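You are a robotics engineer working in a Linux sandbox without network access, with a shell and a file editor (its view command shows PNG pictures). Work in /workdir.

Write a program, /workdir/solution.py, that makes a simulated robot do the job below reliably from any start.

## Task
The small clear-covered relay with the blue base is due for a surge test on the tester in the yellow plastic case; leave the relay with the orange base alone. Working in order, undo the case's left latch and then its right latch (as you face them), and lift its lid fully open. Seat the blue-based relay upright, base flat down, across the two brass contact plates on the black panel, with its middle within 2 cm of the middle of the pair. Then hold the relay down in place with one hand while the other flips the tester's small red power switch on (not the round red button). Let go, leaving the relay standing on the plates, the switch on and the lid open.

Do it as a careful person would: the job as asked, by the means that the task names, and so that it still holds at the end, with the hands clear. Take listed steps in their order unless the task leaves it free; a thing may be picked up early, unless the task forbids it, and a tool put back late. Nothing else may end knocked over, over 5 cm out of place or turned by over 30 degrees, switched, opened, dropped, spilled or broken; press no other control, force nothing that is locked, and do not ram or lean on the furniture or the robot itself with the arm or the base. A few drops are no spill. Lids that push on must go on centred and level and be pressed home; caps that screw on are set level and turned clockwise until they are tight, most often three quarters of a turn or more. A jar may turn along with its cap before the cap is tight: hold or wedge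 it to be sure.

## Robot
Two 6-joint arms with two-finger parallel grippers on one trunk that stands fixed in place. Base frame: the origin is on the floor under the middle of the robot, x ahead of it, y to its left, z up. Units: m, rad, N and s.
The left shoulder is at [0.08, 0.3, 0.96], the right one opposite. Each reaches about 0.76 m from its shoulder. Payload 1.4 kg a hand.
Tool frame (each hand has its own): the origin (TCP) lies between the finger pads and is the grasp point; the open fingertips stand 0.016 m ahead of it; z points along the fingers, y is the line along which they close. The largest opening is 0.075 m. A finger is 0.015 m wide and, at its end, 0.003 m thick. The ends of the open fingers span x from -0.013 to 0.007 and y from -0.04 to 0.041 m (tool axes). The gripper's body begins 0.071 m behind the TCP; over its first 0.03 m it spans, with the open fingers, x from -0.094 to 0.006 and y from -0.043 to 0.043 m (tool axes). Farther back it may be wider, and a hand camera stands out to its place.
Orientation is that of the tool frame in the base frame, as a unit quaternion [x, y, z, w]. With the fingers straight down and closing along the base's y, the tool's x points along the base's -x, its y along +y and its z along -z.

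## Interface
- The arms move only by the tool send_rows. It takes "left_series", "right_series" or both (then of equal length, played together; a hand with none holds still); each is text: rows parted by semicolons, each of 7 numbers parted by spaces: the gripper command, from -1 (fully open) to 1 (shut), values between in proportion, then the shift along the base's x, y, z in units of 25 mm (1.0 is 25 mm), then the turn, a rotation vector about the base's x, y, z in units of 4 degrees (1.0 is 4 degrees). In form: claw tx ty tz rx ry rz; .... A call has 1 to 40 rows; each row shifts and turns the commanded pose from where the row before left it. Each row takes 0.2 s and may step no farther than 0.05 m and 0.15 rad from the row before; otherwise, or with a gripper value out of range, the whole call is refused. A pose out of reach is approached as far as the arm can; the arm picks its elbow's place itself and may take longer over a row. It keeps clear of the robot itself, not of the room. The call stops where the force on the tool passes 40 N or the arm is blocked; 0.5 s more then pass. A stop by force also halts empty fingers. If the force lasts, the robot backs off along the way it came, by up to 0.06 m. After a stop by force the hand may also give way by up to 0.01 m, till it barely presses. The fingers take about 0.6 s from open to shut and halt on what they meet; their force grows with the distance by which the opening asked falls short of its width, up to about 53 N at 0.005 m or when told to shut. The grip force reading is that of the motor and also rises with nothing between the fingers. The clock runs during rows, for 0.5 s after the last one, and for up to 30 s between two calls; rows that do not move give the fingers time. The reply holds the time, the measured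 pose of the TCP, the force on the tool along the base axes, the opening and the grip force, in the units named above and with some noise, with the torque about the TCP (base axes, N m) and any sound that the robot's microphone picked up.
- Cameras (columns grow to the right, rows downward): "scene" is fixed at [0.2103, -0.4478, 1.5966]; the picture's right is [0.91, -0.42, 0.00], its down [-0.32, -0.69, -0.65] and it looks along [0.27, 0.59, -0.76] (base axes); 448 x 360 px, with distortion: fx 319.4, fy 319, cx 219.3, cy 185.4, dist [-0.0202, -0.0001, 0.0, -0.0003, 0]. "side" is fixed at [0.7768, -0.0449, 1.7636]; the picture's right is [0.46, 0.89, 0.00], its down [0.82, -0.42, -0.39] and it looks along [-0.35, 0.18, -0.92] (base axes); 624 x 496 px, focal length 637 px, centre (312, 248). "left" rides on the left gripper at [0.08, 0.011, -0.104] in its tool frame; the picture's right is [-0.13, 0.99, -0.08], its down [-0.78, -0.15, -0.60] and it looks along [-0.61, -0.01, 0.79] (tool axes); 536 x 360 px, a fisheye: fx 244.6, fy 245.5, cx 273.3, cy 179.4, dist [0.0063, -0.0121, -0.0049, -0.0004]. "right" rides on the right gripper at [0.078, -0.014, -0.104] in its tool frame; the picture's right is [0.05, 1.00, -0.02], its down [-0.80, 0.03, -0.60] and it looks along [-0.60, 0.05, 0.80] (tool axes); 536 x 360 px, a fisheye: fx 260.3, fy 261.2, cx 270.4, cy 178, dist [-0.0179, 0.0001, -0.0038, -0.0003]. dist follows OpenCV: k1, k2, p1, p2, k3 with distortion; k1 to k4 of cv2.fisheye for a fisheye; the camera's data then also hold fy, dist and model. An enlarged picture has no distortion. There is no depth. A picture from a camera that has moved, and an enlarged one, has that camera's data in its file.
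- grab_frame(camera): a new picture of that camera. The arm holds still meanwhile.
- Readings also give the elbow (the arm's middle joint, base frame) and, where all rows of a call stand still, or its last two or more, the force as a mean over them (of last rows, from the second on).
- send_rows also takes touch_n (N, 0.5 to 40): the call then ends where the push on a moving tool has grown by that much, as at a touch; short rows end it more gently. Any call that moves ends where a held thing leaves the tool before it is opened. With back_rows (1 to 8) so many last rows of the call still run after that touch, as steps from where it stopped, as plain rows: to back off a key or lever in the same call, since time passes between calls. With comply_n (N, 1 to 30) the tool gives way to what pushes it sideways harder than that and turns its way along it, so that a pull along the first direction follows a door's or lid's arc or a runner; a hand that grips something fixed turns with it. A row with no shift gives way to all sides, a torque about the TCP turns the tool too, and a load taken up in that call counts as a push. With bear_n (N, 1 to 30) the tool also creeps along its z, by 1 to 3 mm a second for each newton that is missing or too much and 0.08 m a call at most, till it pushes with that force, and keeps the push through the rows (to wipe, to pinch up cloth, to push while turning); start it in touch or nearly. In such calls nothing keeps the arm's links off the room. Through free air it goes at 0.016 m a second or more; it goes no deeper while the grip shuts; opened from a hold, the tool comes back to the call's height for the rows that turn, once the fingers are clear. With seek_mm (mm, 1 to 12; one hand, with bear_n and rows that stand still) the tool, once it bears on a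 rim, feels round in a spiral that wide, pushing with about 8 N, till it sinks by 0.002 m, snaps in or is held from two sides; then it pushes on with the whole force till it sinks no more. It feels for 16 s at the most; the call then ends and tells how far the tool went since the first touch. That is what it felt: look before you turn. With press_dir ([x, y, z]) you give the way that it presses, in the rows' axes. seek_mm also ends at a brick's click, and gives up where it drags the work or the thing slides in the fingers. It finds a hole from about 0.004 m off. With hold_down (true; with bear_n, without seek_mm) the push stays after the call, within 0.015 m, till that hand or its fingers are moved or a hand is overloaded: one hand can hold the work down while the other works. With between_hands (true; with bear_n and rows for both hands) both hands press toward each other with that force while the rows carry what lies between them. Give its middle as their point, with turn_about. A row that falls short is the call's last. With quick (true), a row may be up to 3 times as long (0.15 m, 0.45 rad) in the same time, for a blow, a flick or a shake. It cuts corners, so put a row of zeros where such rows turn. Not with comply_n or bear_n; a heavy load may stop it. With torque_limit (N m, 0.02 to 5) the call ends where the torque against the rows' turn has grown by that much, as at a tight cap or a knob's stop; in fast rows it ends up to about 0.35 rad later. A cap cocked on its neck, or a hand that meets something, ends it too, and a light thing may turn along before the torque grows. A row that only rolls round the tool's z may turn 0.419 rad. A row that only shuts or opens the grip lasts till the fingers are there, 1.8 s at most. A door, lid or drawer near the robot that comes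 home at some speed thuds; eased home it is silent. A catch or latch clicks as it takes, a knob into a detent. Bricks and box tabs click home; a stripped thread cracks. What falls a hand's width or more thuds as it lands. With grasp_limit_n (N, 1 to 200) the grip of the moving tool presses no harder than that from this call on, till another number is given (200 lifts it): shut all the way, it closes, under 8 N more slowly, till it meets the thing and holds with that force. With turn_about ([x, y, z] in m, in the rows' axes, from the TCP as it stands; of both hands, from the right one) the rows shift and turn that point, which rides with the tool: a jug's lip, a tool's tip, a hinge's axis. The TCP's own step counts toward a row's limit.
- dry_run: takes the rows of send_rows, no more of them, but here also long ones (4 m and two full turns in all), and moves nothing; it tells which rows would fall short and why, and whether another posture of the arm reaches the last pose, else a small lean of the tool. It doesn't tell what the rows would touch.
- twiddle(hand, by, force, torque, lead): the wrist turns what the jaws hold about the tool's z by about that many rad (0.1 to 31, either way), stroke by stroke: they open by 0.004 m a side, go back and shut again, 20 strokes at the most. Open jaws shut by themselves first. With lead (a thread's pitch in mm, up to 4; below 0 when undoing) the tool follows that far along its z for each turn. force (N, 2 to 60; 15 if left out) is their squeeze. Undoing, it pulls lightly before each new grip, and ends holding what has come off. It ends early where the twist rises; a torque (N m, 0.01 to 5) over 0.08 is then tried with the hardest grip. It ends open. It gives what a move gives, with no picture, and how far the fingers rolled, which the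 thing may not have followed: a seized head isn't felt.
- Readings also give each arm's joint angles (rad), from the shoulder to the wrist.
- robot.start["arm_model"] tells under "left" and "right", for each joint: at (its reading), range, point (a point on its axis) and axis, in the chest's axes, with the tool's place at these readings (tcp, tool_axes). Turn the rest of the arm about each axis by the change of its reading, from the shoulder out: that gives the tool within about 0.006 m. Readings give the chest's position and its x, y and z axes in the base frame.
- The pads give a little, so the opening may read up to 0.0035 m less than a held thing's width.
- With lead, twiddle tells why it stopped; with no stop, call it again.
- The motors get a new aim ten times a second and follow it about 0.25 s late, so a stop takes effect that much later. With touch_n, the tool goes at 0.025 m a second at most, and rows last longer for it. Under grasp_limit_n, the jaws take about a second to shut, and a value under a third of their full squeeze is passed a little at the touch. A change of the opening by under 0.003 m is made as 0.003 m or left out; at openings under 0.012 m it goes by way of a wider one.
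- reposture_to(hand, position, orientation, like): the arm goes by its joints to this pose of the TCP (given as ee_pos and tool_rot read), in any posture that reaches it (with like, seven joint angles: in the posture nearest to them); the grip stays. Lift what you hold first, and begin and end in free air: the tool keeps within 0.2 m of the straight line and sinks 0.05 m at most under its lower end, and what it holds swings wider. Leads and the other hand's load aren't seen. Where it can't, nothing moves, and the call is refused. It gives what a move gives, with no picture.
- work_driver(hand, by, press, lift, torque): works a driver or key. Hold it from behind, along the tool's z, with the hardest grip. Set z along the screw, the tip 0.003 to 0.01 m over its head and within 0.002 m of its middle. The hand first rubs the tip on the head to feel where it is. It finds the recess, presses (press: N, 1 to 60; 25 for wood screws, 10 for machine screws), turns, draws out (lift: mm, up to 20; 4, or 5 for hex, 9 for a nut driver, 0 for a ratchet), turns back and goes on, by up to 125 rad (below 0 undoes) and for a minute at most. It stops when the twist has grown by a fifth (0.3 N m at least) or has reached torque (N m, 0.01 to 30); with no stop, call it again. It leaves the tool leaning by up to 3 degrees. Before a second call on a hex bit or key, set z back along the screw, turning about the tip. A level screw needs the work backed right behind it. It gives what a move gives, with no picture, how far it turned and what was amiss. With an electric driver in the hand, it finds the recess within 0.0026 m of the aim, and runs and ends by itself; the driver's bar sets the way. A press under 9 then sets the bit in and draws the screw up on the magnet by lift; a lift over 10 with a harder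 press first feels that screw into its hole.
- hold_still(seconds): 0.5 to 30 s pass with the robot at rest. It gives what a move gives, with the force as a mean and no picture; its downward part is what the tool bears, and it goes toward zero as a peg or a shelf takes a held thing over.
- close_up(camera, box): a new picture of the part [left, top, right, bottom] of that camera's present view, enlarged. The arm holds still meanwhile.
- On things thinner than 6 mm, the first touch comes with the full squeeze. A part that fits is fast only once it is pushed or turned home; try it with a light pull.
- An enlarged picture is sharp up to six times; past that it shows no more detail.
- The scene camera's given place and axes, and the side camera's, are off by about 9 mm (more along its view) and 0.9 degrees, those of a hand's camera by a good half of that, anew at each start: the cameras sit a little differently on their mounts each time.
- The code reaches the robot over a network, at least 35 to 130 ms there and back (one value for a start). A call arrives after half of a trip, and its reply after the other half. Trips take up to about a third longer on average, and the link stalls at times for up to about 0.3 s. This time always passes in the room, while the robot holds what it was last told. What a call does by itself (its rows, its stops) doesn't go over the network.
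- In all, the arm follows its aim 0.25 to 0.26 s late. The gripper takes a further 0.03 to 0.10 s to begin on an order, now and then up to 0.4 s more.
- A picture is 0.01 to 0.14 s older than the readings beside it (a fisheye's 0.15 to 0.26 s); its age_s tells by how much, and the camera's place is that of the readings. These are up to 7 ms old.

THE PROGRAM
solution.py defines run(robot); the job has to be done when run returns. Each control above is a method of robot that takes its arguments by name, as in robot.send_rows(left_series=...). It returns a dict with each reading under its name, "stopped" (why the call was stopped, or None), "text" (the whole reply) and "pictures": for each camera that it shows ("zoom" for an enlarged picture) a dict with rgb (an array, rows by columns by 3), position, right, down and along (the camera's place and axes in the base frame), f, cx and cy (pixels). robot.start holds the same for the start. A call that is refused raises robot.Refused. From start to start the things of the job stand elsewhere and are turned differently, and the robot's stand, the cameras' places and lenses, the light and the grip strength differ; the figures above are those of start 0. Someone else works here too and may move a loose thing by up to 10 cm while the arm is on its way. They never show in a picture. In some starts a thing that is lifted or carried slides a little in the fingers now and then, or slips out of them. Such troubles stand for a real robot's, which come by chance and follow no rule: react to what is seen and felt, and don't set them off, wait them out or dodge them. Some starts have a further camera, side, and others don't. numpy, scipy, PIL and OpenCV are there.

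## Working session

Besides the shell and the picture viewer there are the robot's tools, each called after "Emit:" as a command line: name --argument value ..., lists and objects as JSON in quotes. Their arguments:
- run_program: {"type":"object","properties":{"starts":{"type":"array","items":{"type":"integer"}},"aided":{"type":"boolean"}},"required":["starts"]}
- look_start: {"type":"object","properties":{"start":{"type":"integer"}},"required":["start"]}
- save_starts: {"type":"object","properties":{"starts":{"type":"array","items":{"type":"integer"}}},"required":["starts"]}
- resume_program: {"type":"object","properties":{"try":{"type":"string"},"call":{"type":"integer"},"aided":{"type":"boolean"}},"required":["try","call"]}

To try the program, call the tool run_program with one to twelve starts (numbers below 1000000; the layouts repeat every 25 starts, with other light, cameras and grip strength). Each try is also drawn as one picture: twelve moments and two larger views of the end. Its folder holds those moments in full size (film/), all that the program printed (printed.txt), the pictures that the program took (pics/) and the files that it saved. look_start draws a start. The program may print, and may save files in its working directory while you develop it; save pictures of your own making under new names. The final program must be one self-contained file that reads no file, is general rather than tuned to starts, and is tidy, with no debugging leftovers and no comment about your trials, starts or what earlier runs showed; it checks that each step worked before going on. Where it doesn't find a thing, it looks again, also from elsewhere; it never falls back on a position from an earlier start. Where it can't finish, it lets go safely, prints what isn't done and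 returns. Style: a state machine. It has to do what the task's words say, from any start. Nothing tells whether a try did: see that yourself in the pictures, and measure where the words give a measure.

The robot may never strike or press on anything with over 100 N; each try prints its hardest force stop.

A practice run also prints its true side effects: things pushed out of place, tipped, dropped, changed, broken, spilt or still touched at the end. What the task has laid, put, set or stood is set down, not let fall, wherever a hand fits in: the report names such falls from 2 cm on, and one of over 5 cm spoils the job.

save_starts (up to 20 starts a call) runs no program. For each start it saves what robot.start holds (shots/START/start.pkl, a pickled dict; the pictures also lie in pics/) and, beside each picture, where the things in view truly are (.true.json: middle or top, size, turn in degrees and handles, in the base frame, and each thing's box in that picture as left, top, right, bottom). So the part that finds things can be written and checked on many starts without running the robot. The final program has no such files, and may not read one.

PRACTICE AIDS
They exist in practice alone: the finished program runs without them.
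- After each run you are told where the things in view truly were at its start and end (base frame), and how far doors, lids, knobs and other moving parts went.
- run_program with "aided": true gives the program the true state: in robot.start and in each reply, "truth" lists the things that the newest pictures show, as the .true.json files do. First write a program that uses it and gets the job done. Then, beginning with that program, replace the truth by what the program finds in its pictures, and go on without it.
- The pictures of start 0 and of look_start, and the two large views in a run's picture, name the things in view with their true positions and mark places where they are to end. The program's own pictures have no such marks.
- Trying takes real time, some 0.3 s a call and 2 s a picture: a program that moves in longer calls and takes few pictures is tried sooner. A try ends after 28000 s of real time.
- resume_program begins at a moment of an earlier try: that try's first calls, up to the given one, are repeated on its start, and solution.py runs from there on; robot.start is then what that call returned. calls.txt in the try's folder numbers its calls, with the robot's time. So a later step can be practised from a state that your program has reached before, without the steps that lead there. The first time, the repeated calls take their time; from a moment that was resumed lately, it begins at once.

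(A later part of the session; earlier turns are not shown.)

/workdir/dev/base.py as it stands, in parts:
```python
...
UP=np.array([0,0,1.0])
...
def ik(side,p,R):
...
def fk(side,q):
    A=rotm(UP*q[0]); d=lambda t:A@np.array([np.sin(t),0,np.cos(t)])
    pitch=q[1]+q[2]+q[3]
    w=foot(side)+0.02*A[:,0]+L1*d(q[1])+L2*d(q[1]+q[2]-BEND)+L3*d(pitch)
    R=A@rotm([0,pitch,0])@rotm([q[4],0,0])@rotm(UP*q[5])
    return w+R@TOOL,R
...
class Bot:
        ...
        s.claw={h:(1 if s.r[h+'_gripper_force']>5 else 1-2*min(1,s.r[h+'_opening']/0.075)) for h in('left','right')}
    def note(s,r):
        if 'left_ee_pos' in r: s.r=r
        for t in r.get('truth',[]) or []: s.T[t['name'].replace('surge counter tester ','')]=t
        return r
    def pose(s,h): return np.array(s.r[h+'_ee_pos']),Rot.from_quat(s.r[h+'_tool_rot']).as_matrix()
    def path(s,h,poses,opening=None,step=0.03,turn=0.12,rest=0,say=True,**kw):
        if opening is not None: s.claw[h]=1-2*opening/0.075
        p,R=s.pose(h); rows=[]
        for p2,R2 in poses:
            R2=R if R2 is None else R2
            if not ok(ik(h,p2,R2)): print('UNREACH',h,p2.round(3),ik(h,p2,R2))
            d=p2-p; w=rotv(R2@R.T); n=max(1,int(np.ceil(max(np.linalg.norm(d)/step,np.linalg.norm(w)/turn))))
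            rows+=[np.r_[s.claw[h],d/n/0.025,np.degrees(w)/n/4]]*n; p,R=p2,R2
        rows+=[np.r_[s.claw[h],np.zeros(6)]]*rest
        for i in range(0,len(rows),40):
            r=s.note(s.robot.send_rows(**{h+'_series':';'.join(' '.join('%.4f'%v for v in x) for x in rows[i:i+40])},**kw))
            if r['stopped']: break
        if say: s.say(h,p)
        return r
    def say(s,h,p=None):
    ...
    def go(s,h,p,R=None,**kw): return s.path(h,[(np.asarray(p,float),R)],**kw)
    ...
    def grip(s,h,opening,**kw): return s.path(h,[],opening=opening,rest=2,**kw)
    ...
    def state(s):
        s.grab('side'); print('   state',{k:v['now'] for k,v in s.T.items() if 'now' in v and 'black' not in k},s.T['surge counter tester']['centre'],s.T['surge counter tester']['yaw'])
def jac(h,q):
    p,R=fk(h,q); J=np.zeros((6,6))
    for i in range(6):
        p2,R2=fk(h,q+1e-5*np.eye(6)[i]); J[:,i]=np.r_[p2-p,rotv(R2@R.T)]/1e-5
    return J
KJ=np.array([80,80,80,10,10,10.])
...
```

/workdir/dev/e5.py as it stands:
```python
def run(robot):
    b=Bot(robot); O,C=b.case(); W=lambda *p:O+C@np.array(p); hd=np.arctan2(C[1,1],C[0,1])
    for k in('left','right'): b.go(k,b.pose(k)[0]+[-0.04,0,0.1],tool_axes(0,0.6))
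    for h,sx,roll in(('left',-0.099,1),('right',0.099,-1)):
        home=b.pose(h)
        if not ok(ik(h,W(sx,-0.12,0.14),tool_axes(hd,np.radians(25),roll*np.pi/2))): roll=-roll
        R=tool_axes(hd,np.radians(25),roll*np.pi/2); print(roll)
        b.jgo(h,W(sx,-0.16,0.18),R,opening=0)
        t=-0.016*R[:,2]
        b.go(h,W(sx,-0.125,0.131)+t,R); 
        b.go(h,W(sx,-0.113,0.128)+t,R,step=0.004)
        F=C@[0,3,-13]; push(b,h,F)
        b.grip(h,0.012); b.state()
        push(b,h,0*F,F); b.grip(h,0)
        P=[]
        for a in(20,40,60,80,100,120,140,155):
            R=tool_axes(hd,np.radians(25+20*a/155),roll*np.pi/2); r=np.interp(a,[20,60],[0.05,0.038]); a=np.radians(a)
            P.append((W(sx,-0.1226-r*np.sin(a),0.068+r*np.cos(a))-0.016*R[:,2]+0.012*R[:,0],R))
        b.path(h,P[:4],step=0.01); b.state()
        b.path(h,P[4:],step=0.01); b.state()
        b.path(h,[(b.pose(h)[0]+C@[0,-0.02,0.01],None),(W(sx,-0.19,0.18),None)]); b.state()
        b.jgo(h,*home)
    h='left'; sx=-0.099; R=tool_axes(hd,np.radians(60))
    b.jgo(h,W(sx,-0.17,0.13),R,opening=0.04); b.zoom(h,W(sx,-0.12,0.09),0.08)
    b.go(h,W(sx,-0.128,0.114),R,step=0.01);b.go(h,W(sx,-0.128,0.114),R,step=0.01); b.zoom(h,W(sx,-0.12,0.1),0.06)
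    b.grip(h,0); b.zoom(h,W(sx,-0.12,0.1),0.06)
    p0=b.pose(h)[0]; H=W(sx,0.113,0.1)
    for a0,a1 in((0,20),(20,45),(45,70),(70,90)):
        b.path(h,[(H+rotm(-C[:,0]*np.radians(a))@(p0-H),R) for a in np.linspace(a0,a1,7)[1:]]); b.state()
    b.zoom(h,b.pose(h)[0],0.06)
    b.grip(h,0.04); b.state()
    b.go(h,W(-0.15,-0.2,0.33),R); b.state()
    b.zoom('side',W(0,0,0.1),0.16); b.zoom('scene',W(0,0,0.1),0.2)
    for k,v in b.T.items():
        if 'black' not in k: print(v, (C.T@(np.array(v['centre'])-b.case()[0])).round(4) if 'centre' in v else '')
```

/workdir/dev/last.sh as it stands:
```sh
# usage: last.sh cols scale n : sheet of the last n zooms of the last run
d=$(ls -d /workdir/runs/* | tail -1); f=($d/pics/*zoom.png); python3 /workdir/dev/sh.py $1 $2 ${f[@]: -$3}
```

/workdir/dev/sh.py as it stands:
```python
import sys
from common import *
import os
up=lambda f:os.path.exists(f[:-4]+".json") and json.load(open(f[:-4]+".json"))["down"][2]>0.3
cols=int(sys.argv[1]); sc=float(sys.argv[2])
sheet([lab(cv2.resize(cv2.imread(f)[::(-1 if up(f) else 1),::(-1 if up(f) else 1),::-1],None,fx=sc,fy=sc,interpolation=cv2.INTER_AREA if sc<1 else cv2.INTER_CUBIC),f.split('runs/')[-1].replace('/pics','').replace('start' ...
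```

Emit:
run_program --starts '[22]' --aided true

```text
start 22: the program ran to its end; ended at 77 s after 58 calls; force stops 0; side effects: none; picture: runs/013_start22/film.png
truly, at the start (base frame, m): surge counter tester left latch middle [0.438, 0.161, 0.851], turned to 0.0 degrees (shut 0.0, open 168.0); surge counter tester right latch middle [0.51, -0.023, 0.851], turned to 0.0 degrees (shut 0.0, open 168.0); surge counter tester lid middle [0.589, 0.114, 0.876], turned to -0.0 degrees (shut 0.0, open 105.0); 24 volt relay middle [0.396, 0.018, 0.773], turned 81.0 degrees; 110 volt relay middle [0.513, -0.152, 0.773], turned -135.0 degrees; surge counter tester middle [0.568, 0.106, 0.794], turned -69.0 degrees; deep black case left handle middle [0.656, -0.152, 0.849], turned to -0.0 degrees (shut 0.0, open 90.0)
truly, at the end (base frame, m): surge counter tester left latch middle [0.444, 0.158, 0.851], turned to 0.0 degrees (shut 0.0, open 168.0); surge counter tester right latch middle [0.522, -0.024, 0.851], turned to 0.0 degrees (shut 0.0, open 168.0); surge counter tester lid middle [0.596, 0.115, 0.876], turned to -0.0 degrees (shut 0.0, open 105.0); 24 volt relay middle [0.396, 0.018, 0.773], turned 81.0 degrees; deep black case left latch middle [0.548, -0.315, 0.966], turned to 0.0 degrees (shut 0.0, open 168.0); 110 volt relay middle [0.513, -0.152, 0.773], turned -135.0 degrees; surge counter tester middle [0.576, 0.107, 0.794], turned -67.0 degrees; deep black case left handle middle [0.656, -0.152, 0.849], turned to -0.0 degrees (shut 0.0, open 90.0)
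truly, parts that move: surge counter tester left latch turns from 0 (shut) to 168 (open) degrees: 0 at the start, 0 to 0.1 on the way, 0 at the end; surge counter tester right latch turns from 0 (shut) to 168 (open) degrees: 0 at the start, 0 to 0 on the way, 0 at the end; surge counter tester lid turns from 0 (shut) to 105 (open) degrees: -0 at the start, -0 to 0.3 on the way, -0 at the end; deep black case left handle turns from 0 (shut) to 90 (open) degrees: -0 at the start, -0 to -0 on the way, -0 at the end; surge counter tester power switch turns from -18 (shut) to 18 (open) degrees: -18 at the start, -18 to -18 on the way, -18 at the end; deep black case left latch turns from 0 (shut) to 168 (open) degrees: 0 at the start, 0 to 0 on the way, 0 at the end
e commanded pose is now the measured one'}
   state {'left latch': 0.0, 'right latch': 0.0, 'lid': -0.0, 'power switch': -18.0} [0.576, 0.107, 0.794] -67.0
#48 l [0.5906, 0.2232, 1.0782] err [-1.8  0.3  2.5] F [-8.7, 2.7, -5.5] op 0.0 
   state {'left latch': 0.0, 'right latch': 0.0, 'lid': -0.0, 'power switch': -18.0} [0.576, 0.107, 0.794] -67.0
#50 l [0.6711, 0.2528, 1.0913] err [ 1.4 -0.6  5.6] F [-4.3, 0.8, -0.6] op 0.0 
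   state {'left latch': 0.0, 'right latch': 0.0, 'lid': -0.0, 'power switch': -18.0} [0.576, 0.107, 0.794] -67.0
#54 l [0.6709, 0.253, 1.09] err [-0.2  0.2 -1.3] F [-3.57, 0.1, -0.38] op 0.04 
   state {'left latch': 0.0, 'right latch': 0.0, 'lid': -0.0, 'power switch': -18.0} [0.576, 0.107, 0.794] -67.0
#56 l [0.3523, 0.1802, 1.0703] err [ 4.5 -0.3 -4.7] F [2.3, 0.1, 2.0] op 0.04 
   state {'left latch': 0.0, 'right latch': 0.0, 'lid': -0.0, 'power switch': -18.0} [0.576, 0.107, 0.794] -67.0
{'name': 'surge counter tester left latch', 'centre': [0.444, 0.158, 0.851], 'handles': [[0.438, 0.155, 0.862]], 'moves': 'turns', 'axis': [0.39, -0.92, 0.0], 'pivot': [0.445, 0.158, 0.812], 'now': 0.0, 'shut_open': [0.0, 168.0]} [-0.0955 -0.1259  0.106 ]
{'name': 'surge counter tester right latch', 'centre': [0.522, -0.024, 0.851], 'handles': [[0.516, -0.027, 0.862]], 'moves': 'turns', 'axis': [0.39, -0.92, 0.0], 'pivot': [0.523, -0.024, 0.812], 'now': 0.0, 'shut_open': [0.0, 168.0]} [ 0.1024 -0.1202  0.106 ]
{'name': 'surge counter tester lid', 'centre': [0.596, 0.115, 0.876], 'handles': [[0.495, 0.072, 0.867]], 'moves': 'turns', 'axis': [-0.39, 0.92, 0.0], 'pivot': [0.7, 0.16, 0.845], 'now': -0.0, 'shut_open': [0.0, 105.0]} [ 0.0003 -0.0003  0.131 ]
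{'name': '24 volt relay', 'centre': [0.396, 0.018, 0.773], 'size': [0.036, 0.036, 0.058], 'yaw': 81.0, 'tilt': 0, 'foot_top_z': [0.744, 0.802]} [ 0.017 -0.222  0.028]
{'name': '110 volt relay', 'centre': [0.513, -0.152, 0.773], 'size': [0.036, 0.036, 0.058], 'yaw': -135.0, 'tilt': 0, 'foot_top_z': [0.744, 0.802]} [ 0.2181 -0.1756  0.028 ]
{'name': 'surge counter tester', 'centre': [0.576, 0.107, 0.794], 'size': [0.3, 0.264, 0.1], 'yaw': -67.0, 'tilt': 0, 'foot_top_z': [0.744, 0.844], 'handles': [[0.462, 0.058, 0.806]]} [ 0.0004 -0.0218  0.049 ]
{'name': 'surge counter tester power switch', 'centre': [0.521, 0.192, 0.84], 'handles': [[0.52, 0.191, 0.846]], 'moves': 'turns', 'axis': [-0.39, 0.92, 0.0], 'pivot': [0.525, 0.193, 0.828], 'now': -18.0, 'shut_open': [-18.0, 18.0]} [-0.0989 -0.0418  0.095 ]
```

```bash
cd /workdir/dev; grep -v state ../runs/013*/printed.txt | head -34 | cut -c1-150;  bash last.sh 4 0.7 6
```

```text
#2 l [0.3569, 0.2996, 0.9853] err [0.1 1.3 0.6] F [3.6, -0.8, 2.4] op 0.075 
#3 r [0.2683, -0.3002, 0.9869] err [ 2.7 -0.2  2.7] F [2.2, 0.2, 4.0] op 0.075 
1
#4 l [0.4032, 0.1482, 0.9261] err [-0.5  0.5  1.1] F [-3.8, 4.1, -2.1] op 0.0 
#5 l [0.4302, 0.1561, 0.8944] err [ 0.2 -2.   3.9] F [-3.0, 2.5, 1.5] op 0.0 
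#6 l [0.4384, 0.1646, 0.8854] err [-2.7  2.1 -2.1] F [-2.0, 1.5, -0.4] op 0.0 
#7 l [0.4358, 0.164, 0.8755] err None F [-2.9, -0.48, 10.38] op 0.0 
#8 l [0.437, 0.164, 0.8779] err [1.2 0.  2.4] F [-3.18, -0.62, 10.99] op 0.0112 
#10 l [0.4376, 0.1639, 0.8797] err None F [-1.81, 0.5, -0.79] op 0.0116 
#11 l [0.4377, 0.1639, 0.8798] err [0.1 0.  0.1] F [-0.78, 0.0, -0.33] op 0.0 
#12 l [0.3953, 0.1551, 0.838] err [ 4.6 -0.4  5.3] F [0.5, -0.6, 2.7] op 0.0 
#14 l [0.4073, 0.1588, 0.7899] err [-1.3 -3.8  0. ] F [-0.7, -1.2, 1.8] op 0.0 
#16 l [0.374, 0.1423, 0.9161] err [-1.8  5.6 -8.9] F [1.0, 0.9, -3.5] op 0.0 
#18 l [0.3605, 0.2971, 0.9919] err [ 4.  -1.8  7.2] F [-2.2, -0.4, -1.8] op 0.0 
-1
#19 r [0.4718, -0.0402, 0.9237] err [-4.7 -3.8 -1.3] F [-4.3, -3.5, -1.0] op 0.0 
#20 r [0.502, -0.0245, 0.8918] err [-0.8  1.5  1.3] F [-6.7, -4.8, -0.8] op 0.0 
#21 r [0.516, -0.0195, 0.8893] err [2.1 2.1 1.8] F [-5.2, -3.4, -1.1] op 0.0 
#22 r [0.5099, -0.0202, 0.8745] err None F [-5.17, -2.57, 10.37] op 0.0 
#23 r [0.5114, -0.0199, 0.8768] err [1.5 0.3 2.3] F [-4.04, -1.45, 10.62] op 0.0112 
#25 r [0.5127, -0.0208, 0.8794] err None F [-3.83, -2.5, -1.49] op 0.012 
#26 r [0.5127, -0.0208, 0.8794] err [0. 0. 0.] F [-2.11, -1.0, -0.74] op 0.0 
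#27 r [0.4743, -0.0514, 0.8317] err [ 2.  -0.4 -1. ] F [5.2, 4.2, -1.4] op 0.0 
#29 r [0.49, -0.0422, 0.7967] err [-0.2  1.7  6.8] F [-1.1, -0.2, 1.8] op 0.0 
#31 r [0.4488, -0.0485, 0.9152] err [ 0.2 -1.1 -9.8] F [0.1, -0.4, -3.2] op 0.0 
#33 r [0.2715, -0.3003, 0.9965] err [ 3.2 -0.5  9.6] F [0.5, 1.1, 1.9] op 0.0 
#34 l [0.3924, 0.1439, 0.8764] err [-2.  -0.2  1.4] F [-0.4, 1.3, 2.0] op 0.04 
#37 l [0.4295, 0.1622, 0.8556] err [-4.   2.7 -3.4] F [-3.4, 1.8, 0.9] op 0.04 
#38 l [0.434, 0.1582, 0.8587] err [ 0.5 -1.3 -0.3] F [-3.4, 2.1, 1.3] op 0.04 
#41 l [0.4336, 0.1601, 0.8582] err [-0.4  1.9 -0.5] F [-3.71, 1.55, 0.9] op 0.0278 
#44 l [0.4265, 0.1616, 0.8783] err [-24.8  -5.5 -61.4] F [1.7, -0.9, -19.4] op 0.0278 
#46 l [0.5334, 0.1872, 1.0822] err [25.6 -2.2 57.7] F [0.3, -0.2, -0.3] op 0.0 {'stopped': 'stopped in row 8 (left hand): the held thing left the tool
#48 l [0.5906, 0.2232, 1.0782] err [-1.8  0.3  2.5] F [-8.7, 2.7, -5.5] op 0.0 
#50 l [0.6711, 0.2528, 1.0913] err [ 1.4 -0.6  5.6] F [-4.3, 0.8, -0.6] op 0.0 
```

```bash
cd /workdir/dev; python3 - <<'E'
s=open('base.py').read()
s=s.replace("    def note(s,r):","        s.cmd={h:s.pose(h) for h in('left','right')}\n    def note(s,r):")
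s=s.replace("p,R=s.pose(h); rows=[]","p,R=s.cmd[h]; rows=[]")
s=s.replace("            if r['stopped']: break\n","            if r['stopped']: break\n        s.cmd[h]=s.pose(h) if r['stopped'] else (p,R)\n")
s+='''
def lean(h,p,R,F):
    q=ik(h,p,R); return fk(h,q+jac(h,q)[:3].T@F/KJ)
'''
open('base.py','w').write(s)
s=open('e5.py').read()
a=s.index("        b.go(h,W(sx,-0.125,0.131)"); c=s.index("        P=[]")
s=s[:a]+'''        tip=lambda:print('      tip',(C.T@(b.pose(h)[0]-t-O)*1000).round(1))
        b.go(h,W(sx,-0.125,0.133)+t,R); tip()
        b.go(h,*lean(h,W(sx,-0.110,0.133)+t,R,C@[0,3,0]),step=0.004); tip()
        p=b.pose(h)[0]
        b.go(h,*lean(h,p-0.02*UP,R,C@[0,3,0]),step=0.004); tip()
        b.go(h,*lean(h,b.pose(h)[0],R,C@[0,4,-12]),step=0.004); tip()
        b.grip(h,0.012); b.state(); tip()
        b.go(h,b.pose(h)[0],R,opening=0)
'''+s[c:]
s=s.replace("b.grip(h,0); b.zoom","b.grip(h,0)\n    if b.r['left_opening']>0.02: return\n    b.zoom")
open('e5.py','w').write(s)
E
cat base.py e5.py > ../solution.py
```

```text
(no output)
```

Emit:
run_program --starts '[22]' --aided true

```text
start 22: the program ran to its end; ended at 77 s after 58 calls; force stops 0; side effects: none; picture: runs/014_start22/film.png
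truly, at the start (base frame, m): surge counter tester left latch middle [0.438, 0.161, 0.851], turned to 0.0 degrees (shut 0.0, open 168.0); surge counter tester right latch middle [0.51, -0.023, 0.851], turned to 0.0 degrees (shut 0.0, open 168.0); surge counter tester lid middle [0.589, 0.114, 0.876], turned to -0.0 degrees (shut 0.0, open 105.0); 24 volt relay middle [0.396, 0.018, 0.773], turned 81.0 degrees; 110 volt relay middle [0.513, -0.152, 0.773], turned -135.0 degrees; surge counter tester middle [0.568, 0.106, 0.794], turned -69.0 degrees; deep black case left handle middle [0.656, -0.152, 0.849], turned to -0.0 degrees (shut 0.0, open 90.0)
truly, at the end (base frame, m): surge counter tester left latch middle [0.411, 0.163, 0.78], turned to 146.6 degrees (shut 0.0, open 168.0); surge counter tester right latch middle [0.497, -0.017, 0.851], turned to 0.0 degrees (shut 0.0, open 168.0); surge counter tester lid middle [0.578, 0.119, 0.876], turned to -0.0 degrees (shut 0.0, open 105.0); 24 volt relay middle [0.396, 0.018, 0.773], turned 81.0 degrees; deep black case left latch middle [0.548, -0.315, 0.966], turned to 0.0 degrees (shut 0.0, open 168.0); 110 volt relay middle [0.513, -0.152, 0.773], turned -135.0 degrees; surge counter tester middle [0.557, 0.111, 0.794], turned -70.0 degrees; deep black case left handle middle [0.656, -0.152, 0.849], turned to -0.0 degrees (shut 0.0, open 90.0)
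truly, parts that move: surge counter tester left latch turns from 0 (shut) to 168 (open) degrees: 0 at the start, 0 to 146.6 on the way, 146.6 at the end; surge counter tester right latch turns from 0 (shut) to 168 (open) degrees: 0 at the start, 0 to 0 on the way, 0 at the end; surge counter tester lid turns from 0 (shut) to 105 (open) degrees: -0 at the start, -0 to -0 on the way, -0 at the end; deep black case left handle turns from 0 (shut) to 90 (open) degrees: -0 at the start, -0 to -0 on the way, -0 at the end; deep black case lid turns from 0 (shut) to 100 (open) degrees: -0 at the start, -0 to -0 on the way, -0 at the end; surge counter tester power switch turns from -18 (shut) to 18 (open) degrees: -18 at the start, -18 to -18 on the way, -18 at the end; deep black case left latch turns from 0 (shut) to 168 (open) degrees: 0 at the start, 0 to 0 on the way, 0 at the end
, -2.7] op 0.0 
   state {'left latch': 146.6, 'right latch': 0.0, 'lid': -0.0, 'power switch': -18.0} [0.557, 0.111, 0.794] -70.0
#48 l [0.5928, 0.2235, 1.0793] err [-2.8 -1.   2.3] F [-5.7, 1.8, -1.2] op 0.0 
   state {'left latch': 146.6, 'right latch': 0.0, 'lid': -0.0, 'power switch': -18.0} [0.557, 0.111, 0.794] -70.0
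#50 l [0.6711, 0.2547, 1.0894] err [-2.  -0.4  3.7] F [-5.9, 0.7, -2.9] op 0.0 
   state {'left latch': 146.6, 'right latch': 0.0, 'lid': -0.0, 'power switch': -18.0} [0.557, 0.111, 0.794] -70.0
#54 l [0.6719, 0.2544, 1.0912] err [-1.2 -0.7  5.5] F [-3.11, 0.24, -0.71] op 0.04 
   state {'left latch': 146.6, 'right latch': 0.0, 'lid': -0.0, 'power switch': -18.0} [0.557, 0.111, 0.794] -70.0
#56 l [0.3504, 0.1795, 1.0756] err [ 2.6 -1.   0.6] F [2.3, -0.1, 0.0] op 0.04 
   state {'left latch': 146.6, 'right latch': 0.0, 'lid': -0.0, 'power switch': -18.0} [0.557, 0.111, 0.794] -70.0
{'name': 'surge counter tester left latch', 'centre': [0.411, 0.163, 0.78], 'handles': [[0.41, 0.162, 0.766]], 'moves': 'turns', 'axis': [0.35, -0.94, 0.0], 'pivot': [0.429, 0.169, 0.812], 'now': 146.6, 'shut_open': [0.0, 168.0]} [-0.1026 -0.1391  0.035 ]
{'name': 'surge counter tester right latch', 'centre': [0.497, -0.017, 0.851], 'handles': [[0.49, -0.019, 0.862]], 'moves': 'turns', 'axis': [0.35, -0.94, 0.0], 'pivot': [0.498, -0.016, 0.812], 'now': 0.0, 'shut_open': [0.0, 168.0]} [ 0.0964 -0.1253  0.106 ]
{'name': 'surge counter tester lid', 'centre': [0.578, 0.119, 0.876], 'handles': [[0.475, 0.081, 0.867]], 'moves': 'turns', 'axis': [-0.35, 0.94, 0.0], 'pivot': [0.684, 0.158, 0.845], 'now': -0.0, 'shut_open': [0.0, 105.0]} [-3.00e-04  1.00e-04  1.31e-01]
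{'name': '24 volt relay', 'centre': [0.396, 0.018, 0.773], 'size': [0.036, 0.036, 0.058], 'yaw': 81.0, 'tilt': 0, 'foot_top_z': [0.744, 0.802]} [ 0.0267 -0.2063  0.028 ]
{'name': '110 volt relay', 'centre': [0.513, -0.152, 0.773], 'size': [0.036, 0.036, 0.058], 'yaw': -135.0, 'tilt': 0, 'foot_top_z': [0.744, 0.802]} [ 0.2278 -0.16    0.028 ]
{'name': 'surge counter tester', 'centre': [0.557, 0.111, 0.794], 'size': [0.3, 0.264, 0.1], 'yaw': -70.0, 'tilt': 0, 'foot_top_z': [0.744, 0.844], 'handles': [[0.441, 0.068, 0.806]]} [-0.0006 -0.0224  0.049 ]
{'name': 'surge counter tester power switch', 'centre': [0.507, 0.199, 0.84], 'handles': [[0.505, 0.199, 0.846]], 'moves': 'turns', 'axis': [-0.35, 0.94, 0.0], 'pivot': [0.511, 0.201, 0.828], 'now': -18.0, 'shut_open': [-18.0, 18.0]} [-0.1008 -0.0366  0.095 ]
```

```bash
cd /workdir/dev; cat ../runs/014*/printed.txt | head -64 | cut -c1-130
```

```text
#2 l [0.3569, 0.2986, 0.9858] err [0.1 0.3 1.1] F [1.8, 0.9, 1.6] op 0.075 
#3 r [0.269, -0.2997, 0.9871] err [3.4 0.4 2.9] F [1.8, -0.7, 2.4] op 0.075 
1
#4 l [0.4026, 0.1493, 0.9256] err [-1.1  1.6  0.6] F [-5.2, 5.7, -1.9] op 0.0 
#5 l [0.4307, 0.1579, 0.8982] err [ 0.7 -0.2  5.7] F [1.2, -1.6, 2.3] op 0.0 
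      tip [ -98.5 -124.4  138.7]
#6 l [0.4447, 0.1633, 0.8967] err [-12.2  -3.   -2.3] F [-8.1, 0.7, 0.6] op 0.0 
      tip [ -98.4 -109.4  137.2]
#7 l [0.4451, 0.162, 0.8903] err [-12.7  -3.9   6.9] F [-4.2, -1.0, 5.0] op 0.0 
      tip [ -97.1 -109.5  130.8]
#8 l [0.4437, 0.1635, 0.8708] err [ 8.7 -1.2 12.7] F [-3.5, 2.4, 2.3] op 0.0 
      tip [ -99.  -110.3  111.3]
#9 l [0.4394, 0.1616, 0.8727] err [ 4.4 -3.1 14.6] F [-3.01, -0.25, 5.1] op 0.0108 
   state {'left latch': 13.2, 'right latch': 0.0, 'lid': -0.0} [0.569, 0.107, 0.794] -69.0
      tip [ -98.8 -115.   113.2]
#11 l [0.4405, 0.1631, 0.871] err [ 1.1  1.5 -1.7] F [6.1, -3.6, -0.4] op 0.0 
#12 l [0.3926, 0.156, 0.8362] err [1.9 0.5 3.5] F [0.1, -0.1, 2.7] op 0.0 
   state {'left latch': 73.8, 'right latch': 0.0, 'lid': -0.0} [0.569, 0.107, 0.794] -69.0
#14 l [0.4088, 0.1597, 0.7933] err [ 0.2 -2.9  3.4] F [-0.3, -1.8, 1.9] op 0.0 
   state {'left latch': 146.4, 'right latch': 0.0, 'lid': -0.0} [0.569, 0.107, 0.794] -69.0
#16 l [0.3744, 0.1394, 0.9194] err [-1.4  2.7 -5.6] F [0.9, 1.3, -3.5] op 0.0 
   state {'left latch': 146.4, 'right latch': 0.0, 'lid': -0.0} [0.569, 0.107, 0.794] -69.0
#18 l [0.3606, 0.2988, 0.9877] err [3.8 0.3 1.9] F [5.1, -1.3, 3.1] op 0.0 
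-1
#19 r [0.475, -0.0389, 0.9267] err [-1.5 -2.5  1.7] F [-5.9, -4.4, -1.2] op 0.0 
#20 r [0.4994, -0.0272, 0.8952] err [-3.4 -1.2  2.7] F [-1.2, -0.7, -0.1] op 0.0 
      tip [  98.9 -128.5  135.7]
#21 r [0.5296, -0.0121, 0.9065] err [-1.6  0.9  3.1] F [1.8, 1.5, 0.9] op 0.0 
      tip [ 95.9 -94.9 147. ]
#22 r [0.5432, -0.0041, 0.9022] err [-0.9  0.6  4.7] F [-7.8, -6.3, -2.2] op 0.0 
      tip [ 93.5 -79.3 142.7]
#23 r [0.5428, -0.0032, 0.899] err [19.9  7.7 56.3] F [-9.9, -5.9, 7.8] op 0.0 
      tip [ 92.5 -79.4 139.5]
#24 r [0.5483, -0.0013, 0.9022] err [25.4  9.6 59.5] F [-6.83, -4.49, 9.39] op 0.0116 
   state {'left latch': 146.4, 'right latch': 0.0, 'lid': -0.0} [0.569, 0.107, 0.794] -69.0
      tip [ 92.7 -73.6 142.7]
#26 r [0.5486, -0.0007, 0.9067] err [0.3 0.6 4.5] F [5.5, 5.0, 1.7] op 0.0 
#27 r [0.4717, -0.0526, 0.8267] err [-0.6 -1.6 -6. ] F [2.1, 1.2, -0.1] op 0.0 
   state {'left latch': 146.4, 'right latch': 0.0, 'lid': -0.0} [0.569, 0.107, 0.794] -69.0
#29 r [0.4883, -0.0435, 0.7918] err [-1.9  0.4  1.9] F [-2.7, -2.0, 3.0] op 0.0 
   state {'left latch': 146.4, 'right latch': 0.0, 'lid': -0.0} [0.569, 0.107, 0.794] -69.0
#31 r [0.4488, -0.0479, 0.9168] err [ 0.2 -0.5 -8.2] F [-0.1, -1.3, -4.1] op 0.0 
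   state {'left latch': 146.4, 'right latch': 0.0, 'lid': -0.0} [0.569, 0.107, 0.794] -69.0
#33 r [0.2718, -0.2993, 0.9889] err [4.2 0.2 2.4] F [1.5, -0.4, 3.4] op 0.0 
#34 l [0.3955, 0.1442, 0.879] err [1.1 0.1 4. ] F [-0.5, 2.5, 1.7] op 0.04 
#37 l [0.4305, 0.1624, 0.8593] err [-3.   2.9  0.3] F [-3.8, 1.6, 1.2] op 0.04 
#38 l [0.4305, 0.1624, 0.8593] err [-3.   2.9  0.3] F [-2.92, 1.36, 1.16] op 0.04 
#41 l [0.4335, 0.1604, 0.862] err [0.  0.9 3. ] F [-3.61, 0.63, 1.78] op 0.0144 
#44 l [0.4519, 0.163, 0.9403] err [-0.5 -4.9 -3. ] F [-1.4, 0.5, -0.6] op 0.0 {'stopped': 'stopped in row 6 (left hand): the held 
   state {'left latch': 146.6, 'right latch': 0.0, 'lid': -0.0, 'power switch': -18.0} [0.557, 0.111, 0.794] -70.0
#46 l [0.5078, 0.1902, 1.028] err [-2.4 -0.5  0.8] F [-4.6, 2.2, -2.7] op 0.0 
   state {'left latch': 146.6, 'right latch': 0.0, 'lid': -0.0, 'power switch': -18.0} [0.557, 0.111, 0.794] -70.0
#48 l [0.5928, 0.2235, 1.0793] err [-2.8 -1.   2.3] F [-5.7, 1.8, -1.2] op 0.0 
   state {'left latch': 146.6, 'right latch': 0.0, 'lid': -0.0, 'power switch': -18.0} [0.557, 0.111, 0.794] -70.0
#50 l [0.6711, 0.2547, 1.0894] err [-2.  -0.4  3.7] F [-5.9, 0.7, -2.9] op 0.0 
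   state {'left latch': 146.6, 'right latch': 0.0, 'lid': -0.0, 'power switch': -18.0} [0.557, 0.111, 0.794] -70.0
#54 l [0.6719, 0.2544, 1.0912] err [-1.2 -0.7  5.5] F [-3.11, 0.24, -0.71] op 0.04 
   state {'left latch': 146.6, 'right latch': 0.0, 'lid': -0.0, 'power switch': -18.0} [0.557, 0.111, 0.794] -70.0
#56 l [0.3504, 0.1795, 1.0756] err [ 2.6 -1.   0.6] F [2.3, -0.1, 0.0] op 0.04 
   state {'left latch': 146.6, 'right latch': 0.0, 'lid': -0.0, 'power switch': -18.0} [0.557, 0.111, 0.794] -70.0
{'name': 'surge counter tester left latch', 'centre': [0.411, 0.163, 0.78], 'handles': [[0.41, 0.162, 0.766]], 'moves': 'turns', '
{'name': 'surge counter tester right latch', 'centre': [0.497, -0.017, 0.851], 'handles': [[0.49, -0.019, 0.862]], 'moves': 'turns
{'name': 'surge counter tester lid', 'centre': [0.578, 0.119, 0.876], 'handles': [[0.475, 0.081, 0.867]], 'moves': 'turns', 'axis'
{'name': '24 volt relay', 'centre': [0.396, 0.018, 0.773], 'size': [0.036, 0.036, 0.058], 'yaw': 81.0, 'tilt': 0, 'foot_top_z': [0
```

```bash
cd /workdir/dev; python3 - <<'E'
s=open('e5.py').read()
a=s.index("        b.go(h,W(sx,-0.125,0.133)"); c=s.index("        b.grip(h,0.012)")
s=s[:a]+'''        b.go(h,W(sx,-0.125,0.128)+t,R); tip()
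        b.go(h,W(sx,-0.100,0.126)+t,R,step=0.004); tip()
        for k in range(2): b.go(h,*lean(h,b.pose(h)[0],R,C@[0,4,-12]),step=0.004); tip()
'''+s[c:]
s=s.replace("        if 'black' not in k: print(v,","        if 'black' not in k and 'latch' not in k: print(v,")
open('e5.py','w').write(s)
E
cat base.py e5.py > ../solution.py
```

```text
(no output)
```

Emit:
run_program --starts '[22]' --aided true

```text
start 22: the program ran to its end; ended at 78 s after 58 calls; force stops 0; side effects: none; picture: runs/015_start22/film.png
truly, at the start (base frame, m): surge counter tester left latch middle [0.438, 0.161, 0.851], turned to 0.0 degrees (shut 0.0, open 168.0); surge counter tester right latch middle [0.51, -0.023, 0.851], turned to 0.0 degrees (shut 0.0, open 168.0); surge counter tester lid middle [0.589, 0.114, 0.876], turned to -0.0 degrees (shut 0.0, open 105.0); 24 volt relay middle [0.396, 0.018, 0.773], turned 81.0 degrees; 110 volt relay middle [0.513, -0.152, 0.773], turned -135.0 degrees; surge counter tester middle [0.568, 0.106, 0.794], turned -69.0 degrees; deep black case left handle middle [0.656, -0.152, 0.849], turned to -0.0 degrees (shut 0.0, open 90.0)
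truly, at the end (base frame, m): surge counter tester left latch middle [0.422, 0.155, 0.78], turned to 145.3 degrees (shut 0.0, open 168.0); surge counter tester right latch middle [0.491, -0.03, 0.783], turned to 139.3 degrees (shut 0.0, open 168.0); surge counter tester lid middle [0.751, 0.178, 0.946], turned to 105.0 degrees (shut 0.0, open 105.0); 24 volt relay middle [0.396, 0.018, 0.773], turned 81.0 degrees; counter tester contact pad top [0.618, 0.045, 0.828], turned -69.0 degrees; surge counter tester power switch middle [0.518, 0.194, 0.84], turned to -18.0 degrees (shut -18.0, open 18.0); deep black case left latch middle [0.548, -0.315, 0.966], turned to 0.0 degrees (shut 0.0, open 168.0); surge counter tester fire button middle [0.534, 0.136, 0.832], slid to -0.0 (shut 0.0, open 0.004); 110 volt relay middle [0.513, -0.152, 0.773], turned -135.0 degrees; surge counter tester middle [0.57, 0.107, 0.794], turned -69.0 degrees; deep black case left handle middle [0.656, -0.152, 0.849], turned to -0.0 degrees (shut 0.0, open 90.0)
truly, parts that move: surge counter tester left latch turns from 0 (shut) to 168 (open) degrees: 0 at the start, 0 to 145.3 on the way, 145.3 at the end; surge counter tester right latch turns from 0 (shut) to 168 (open) degrees: 0 at the start, 0 to 139.3 on the way, 139.3 at the end; surge counter tester lid turns from 0 (shut) to 105 (open) degrees: -0 at the start, -0 to 105 on the way, 105 at the end; deep black case left handle turns from 0 (shut) to 90 (open) degrees: -0 at the start, -0 to -0 on the way, -0 at the end; deep black case lid turns from 0 (shut) to 100 (open) degrees: -0 at the start, -0 to -0 on the way, -0 at the end; surge counter tester power switch turns from -18 (shut) to 18 (open) degrees: -18 at the start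, -18 to -18 on the way, -18 at the end; surge counter tester fire button slides from 0 (shut) to 4 (open) mm: -0 at the start, -0 to -0 on the way, -0 at the end; deep black case left latch turns from 0 (shut) to 168 (open) degrees: 0 at the start, 0 to 0 on the way, 0 at the end
.57, 0.107, 0.794] -69.0
#46 l [0.4988, 0.1865, 1.0222] err [-7.5 -2.3 -4.1] F [-8.1, 2.4, -1.8] op 0.0146 
   state {'left latch': 145.3, 'right latch': 139.3, 'lid': 43.7, 'power switch': -18.0} [0.57, 0.107, 0.794] -69.0
#48 l [0.5879, 0.221, 1.0798] err [-3.8 -1.6  1.8] F [-8.8, 2.3, -3.6] op 0.0144 
   state {'left latch': 145.3, 'right latch': 139.3, 'lid': 70.9, 'power switch': -18.0, 'fire button': -0.0} [0.57, 0.107, 0.794] -69.0
#50 l [0.6676, 0.2531, 1.0853] err [-2.2 -0.3 -2.8] F [-7.3, 1.3, -5.4] op 0.0144 
   state {'left latch': 145.3, 'right latch': 139.3, 'lid': 92.0, 'power switch': -18.0, 'fire button': -0.0} [0.57, 0.107, 0.794] -69.0
#54 l [0.6693, 0.2529, 1.0898] err [-0.5 -0.5  1.7] F [-0.22, -0.18, 0.14] op 0.0404 
   state {'left latch': 145.3, 'right latch': 139.3, 'lid': 105.0, 'power switch': -18.0, 'fire button': -0.0} [0.57, 0.107, 0.794] -69.0
#56 l [0.3505, 0.1785, 1.0752] err [ 2.7 -2.   0.2] F [2.3, 0.3, 1.0] op 0.0404 
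   state {'left latch': 145.3, 'right latch': 139.3, 'lid': 105.0, 'power switch': -18.0, 'fire button': -0.0} [0.57, 0.107, 0.794] -69.0
{'name': 'surge counter tester lid', 'centre': [0.751, 0.178, 0.946], 'handles': [[0.769, 0.185, 1.055]], 'moves': 'turns', 'axis': [-0.36, 0.93, 0.0], 'pivot': [0.696, 0.156, 0.845], 'now': 105.0, 'shut_open': [0.0, 105.0]} [0.0003 0.1722 0.201 ]
{'name': '24 volt relay', 'centre': [0.396, 0.018, 0.773], 'size': [0.036, 0.036, 0.058], 'yaw': 81.0, 'tilt': 0, 'foot_top_z': [0.744, 0.802]} [ 0.0186 -0.2167  0.028 ]
{'name': '110 volt relay', 'centre': [0.513, -0.152, 0.773], 'size': [0.036, 0.036, 0.058], 'yaw': -135.0, 'tilt': 0, 'foot_top_z': [0.744, 0.802]} [ 0.2197 -0.1704  0.028 ]
{'name': 'surge counter tester', 'centre': [0.57, 0.107, 0.794], 'size': [0.3, 0.264, 0.1], 'yaw': -69.0, 'tilt': 0, 'foot_top_z': [0.744, 0.844], 'handles': [[0.454, 0.062, 0.806]]} [-0.0002 -0.0222  0.049 ]
{'name': 'surge counter tester power switch', 'centre': [0.518, 0.194, 0.84], 'handles': [[0.516, 0.193, 0.846]], 'moves': 'turns', 'axis': [-0.36, 0.93, 0.0], 'pivot': [0.522, 0.195, 0.828], 'now': -18.0, 'shut_open': [-18.0, 18.0]} [-0.1002 -0.0386  0.095 ]
{'name': 'counter tester contact pad', 'top': [0.618, 0.045, 0.828], 'size': [0.085, 0.075], 'yaw': -69.0} 
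{'name': 'surge counter tester fire button', 'centre': [0.534, 0.136, 0.832], 'handles': [[0.534, 0.136, 0.837]], 'moves': 'slides', 'axis': [0.0, 0.0, -1.0], 'now': -0.0, 'shut_open': [0.0, 0.004]} [-0.0404 -0.045   0.087 ]
```

```bash
cd /workdir/dev; cat ../runs/015*/printed.txt | grep -E 'tip|#4[0-9]' | cut -c1-130;  bash last.sh 3 1 6
```

```text
      tip [ -98.1 -124.4  134.7]
      tip [-100.5 -109.7  126.2]
      tip [-101.1 -110.6  111. ]
      tip [-100.5 -110.7  109.7]
      tip [-100.8 -114.2  111.6]
      tip [  98.6 -129.2  131.1]
      tip [  99.  -107.6  129.9]
      tip [  97.8 -108.6  109.7]
      tip [  97.5 -108.4  108.6]
      tip [  97.8 -113.   110.5]
#41 l [0.4313, 0.1592, 0.8583] err [-2.2 -0.3 -0.7] F [-3.55, 0.33, 1.42] op 0.0144 
#44 l [0.4423, 0.1641, 0.9272] err [ -6.9  -2.2 -13.5] F [-3.6, -0.2, -3.2] op 0.0144 
#46 l [0.4988, 0.1865, 1.0222] err [-7.5 -2.3 -4.1] F [-8.1, 2.4, -1.8] op 0.0146 
#48 l [0.5879, 0.221, 1.0798] err [-3.8 -1.6  1.8] F [-8.8, 2.3, -3.6] op 0.0144 
```

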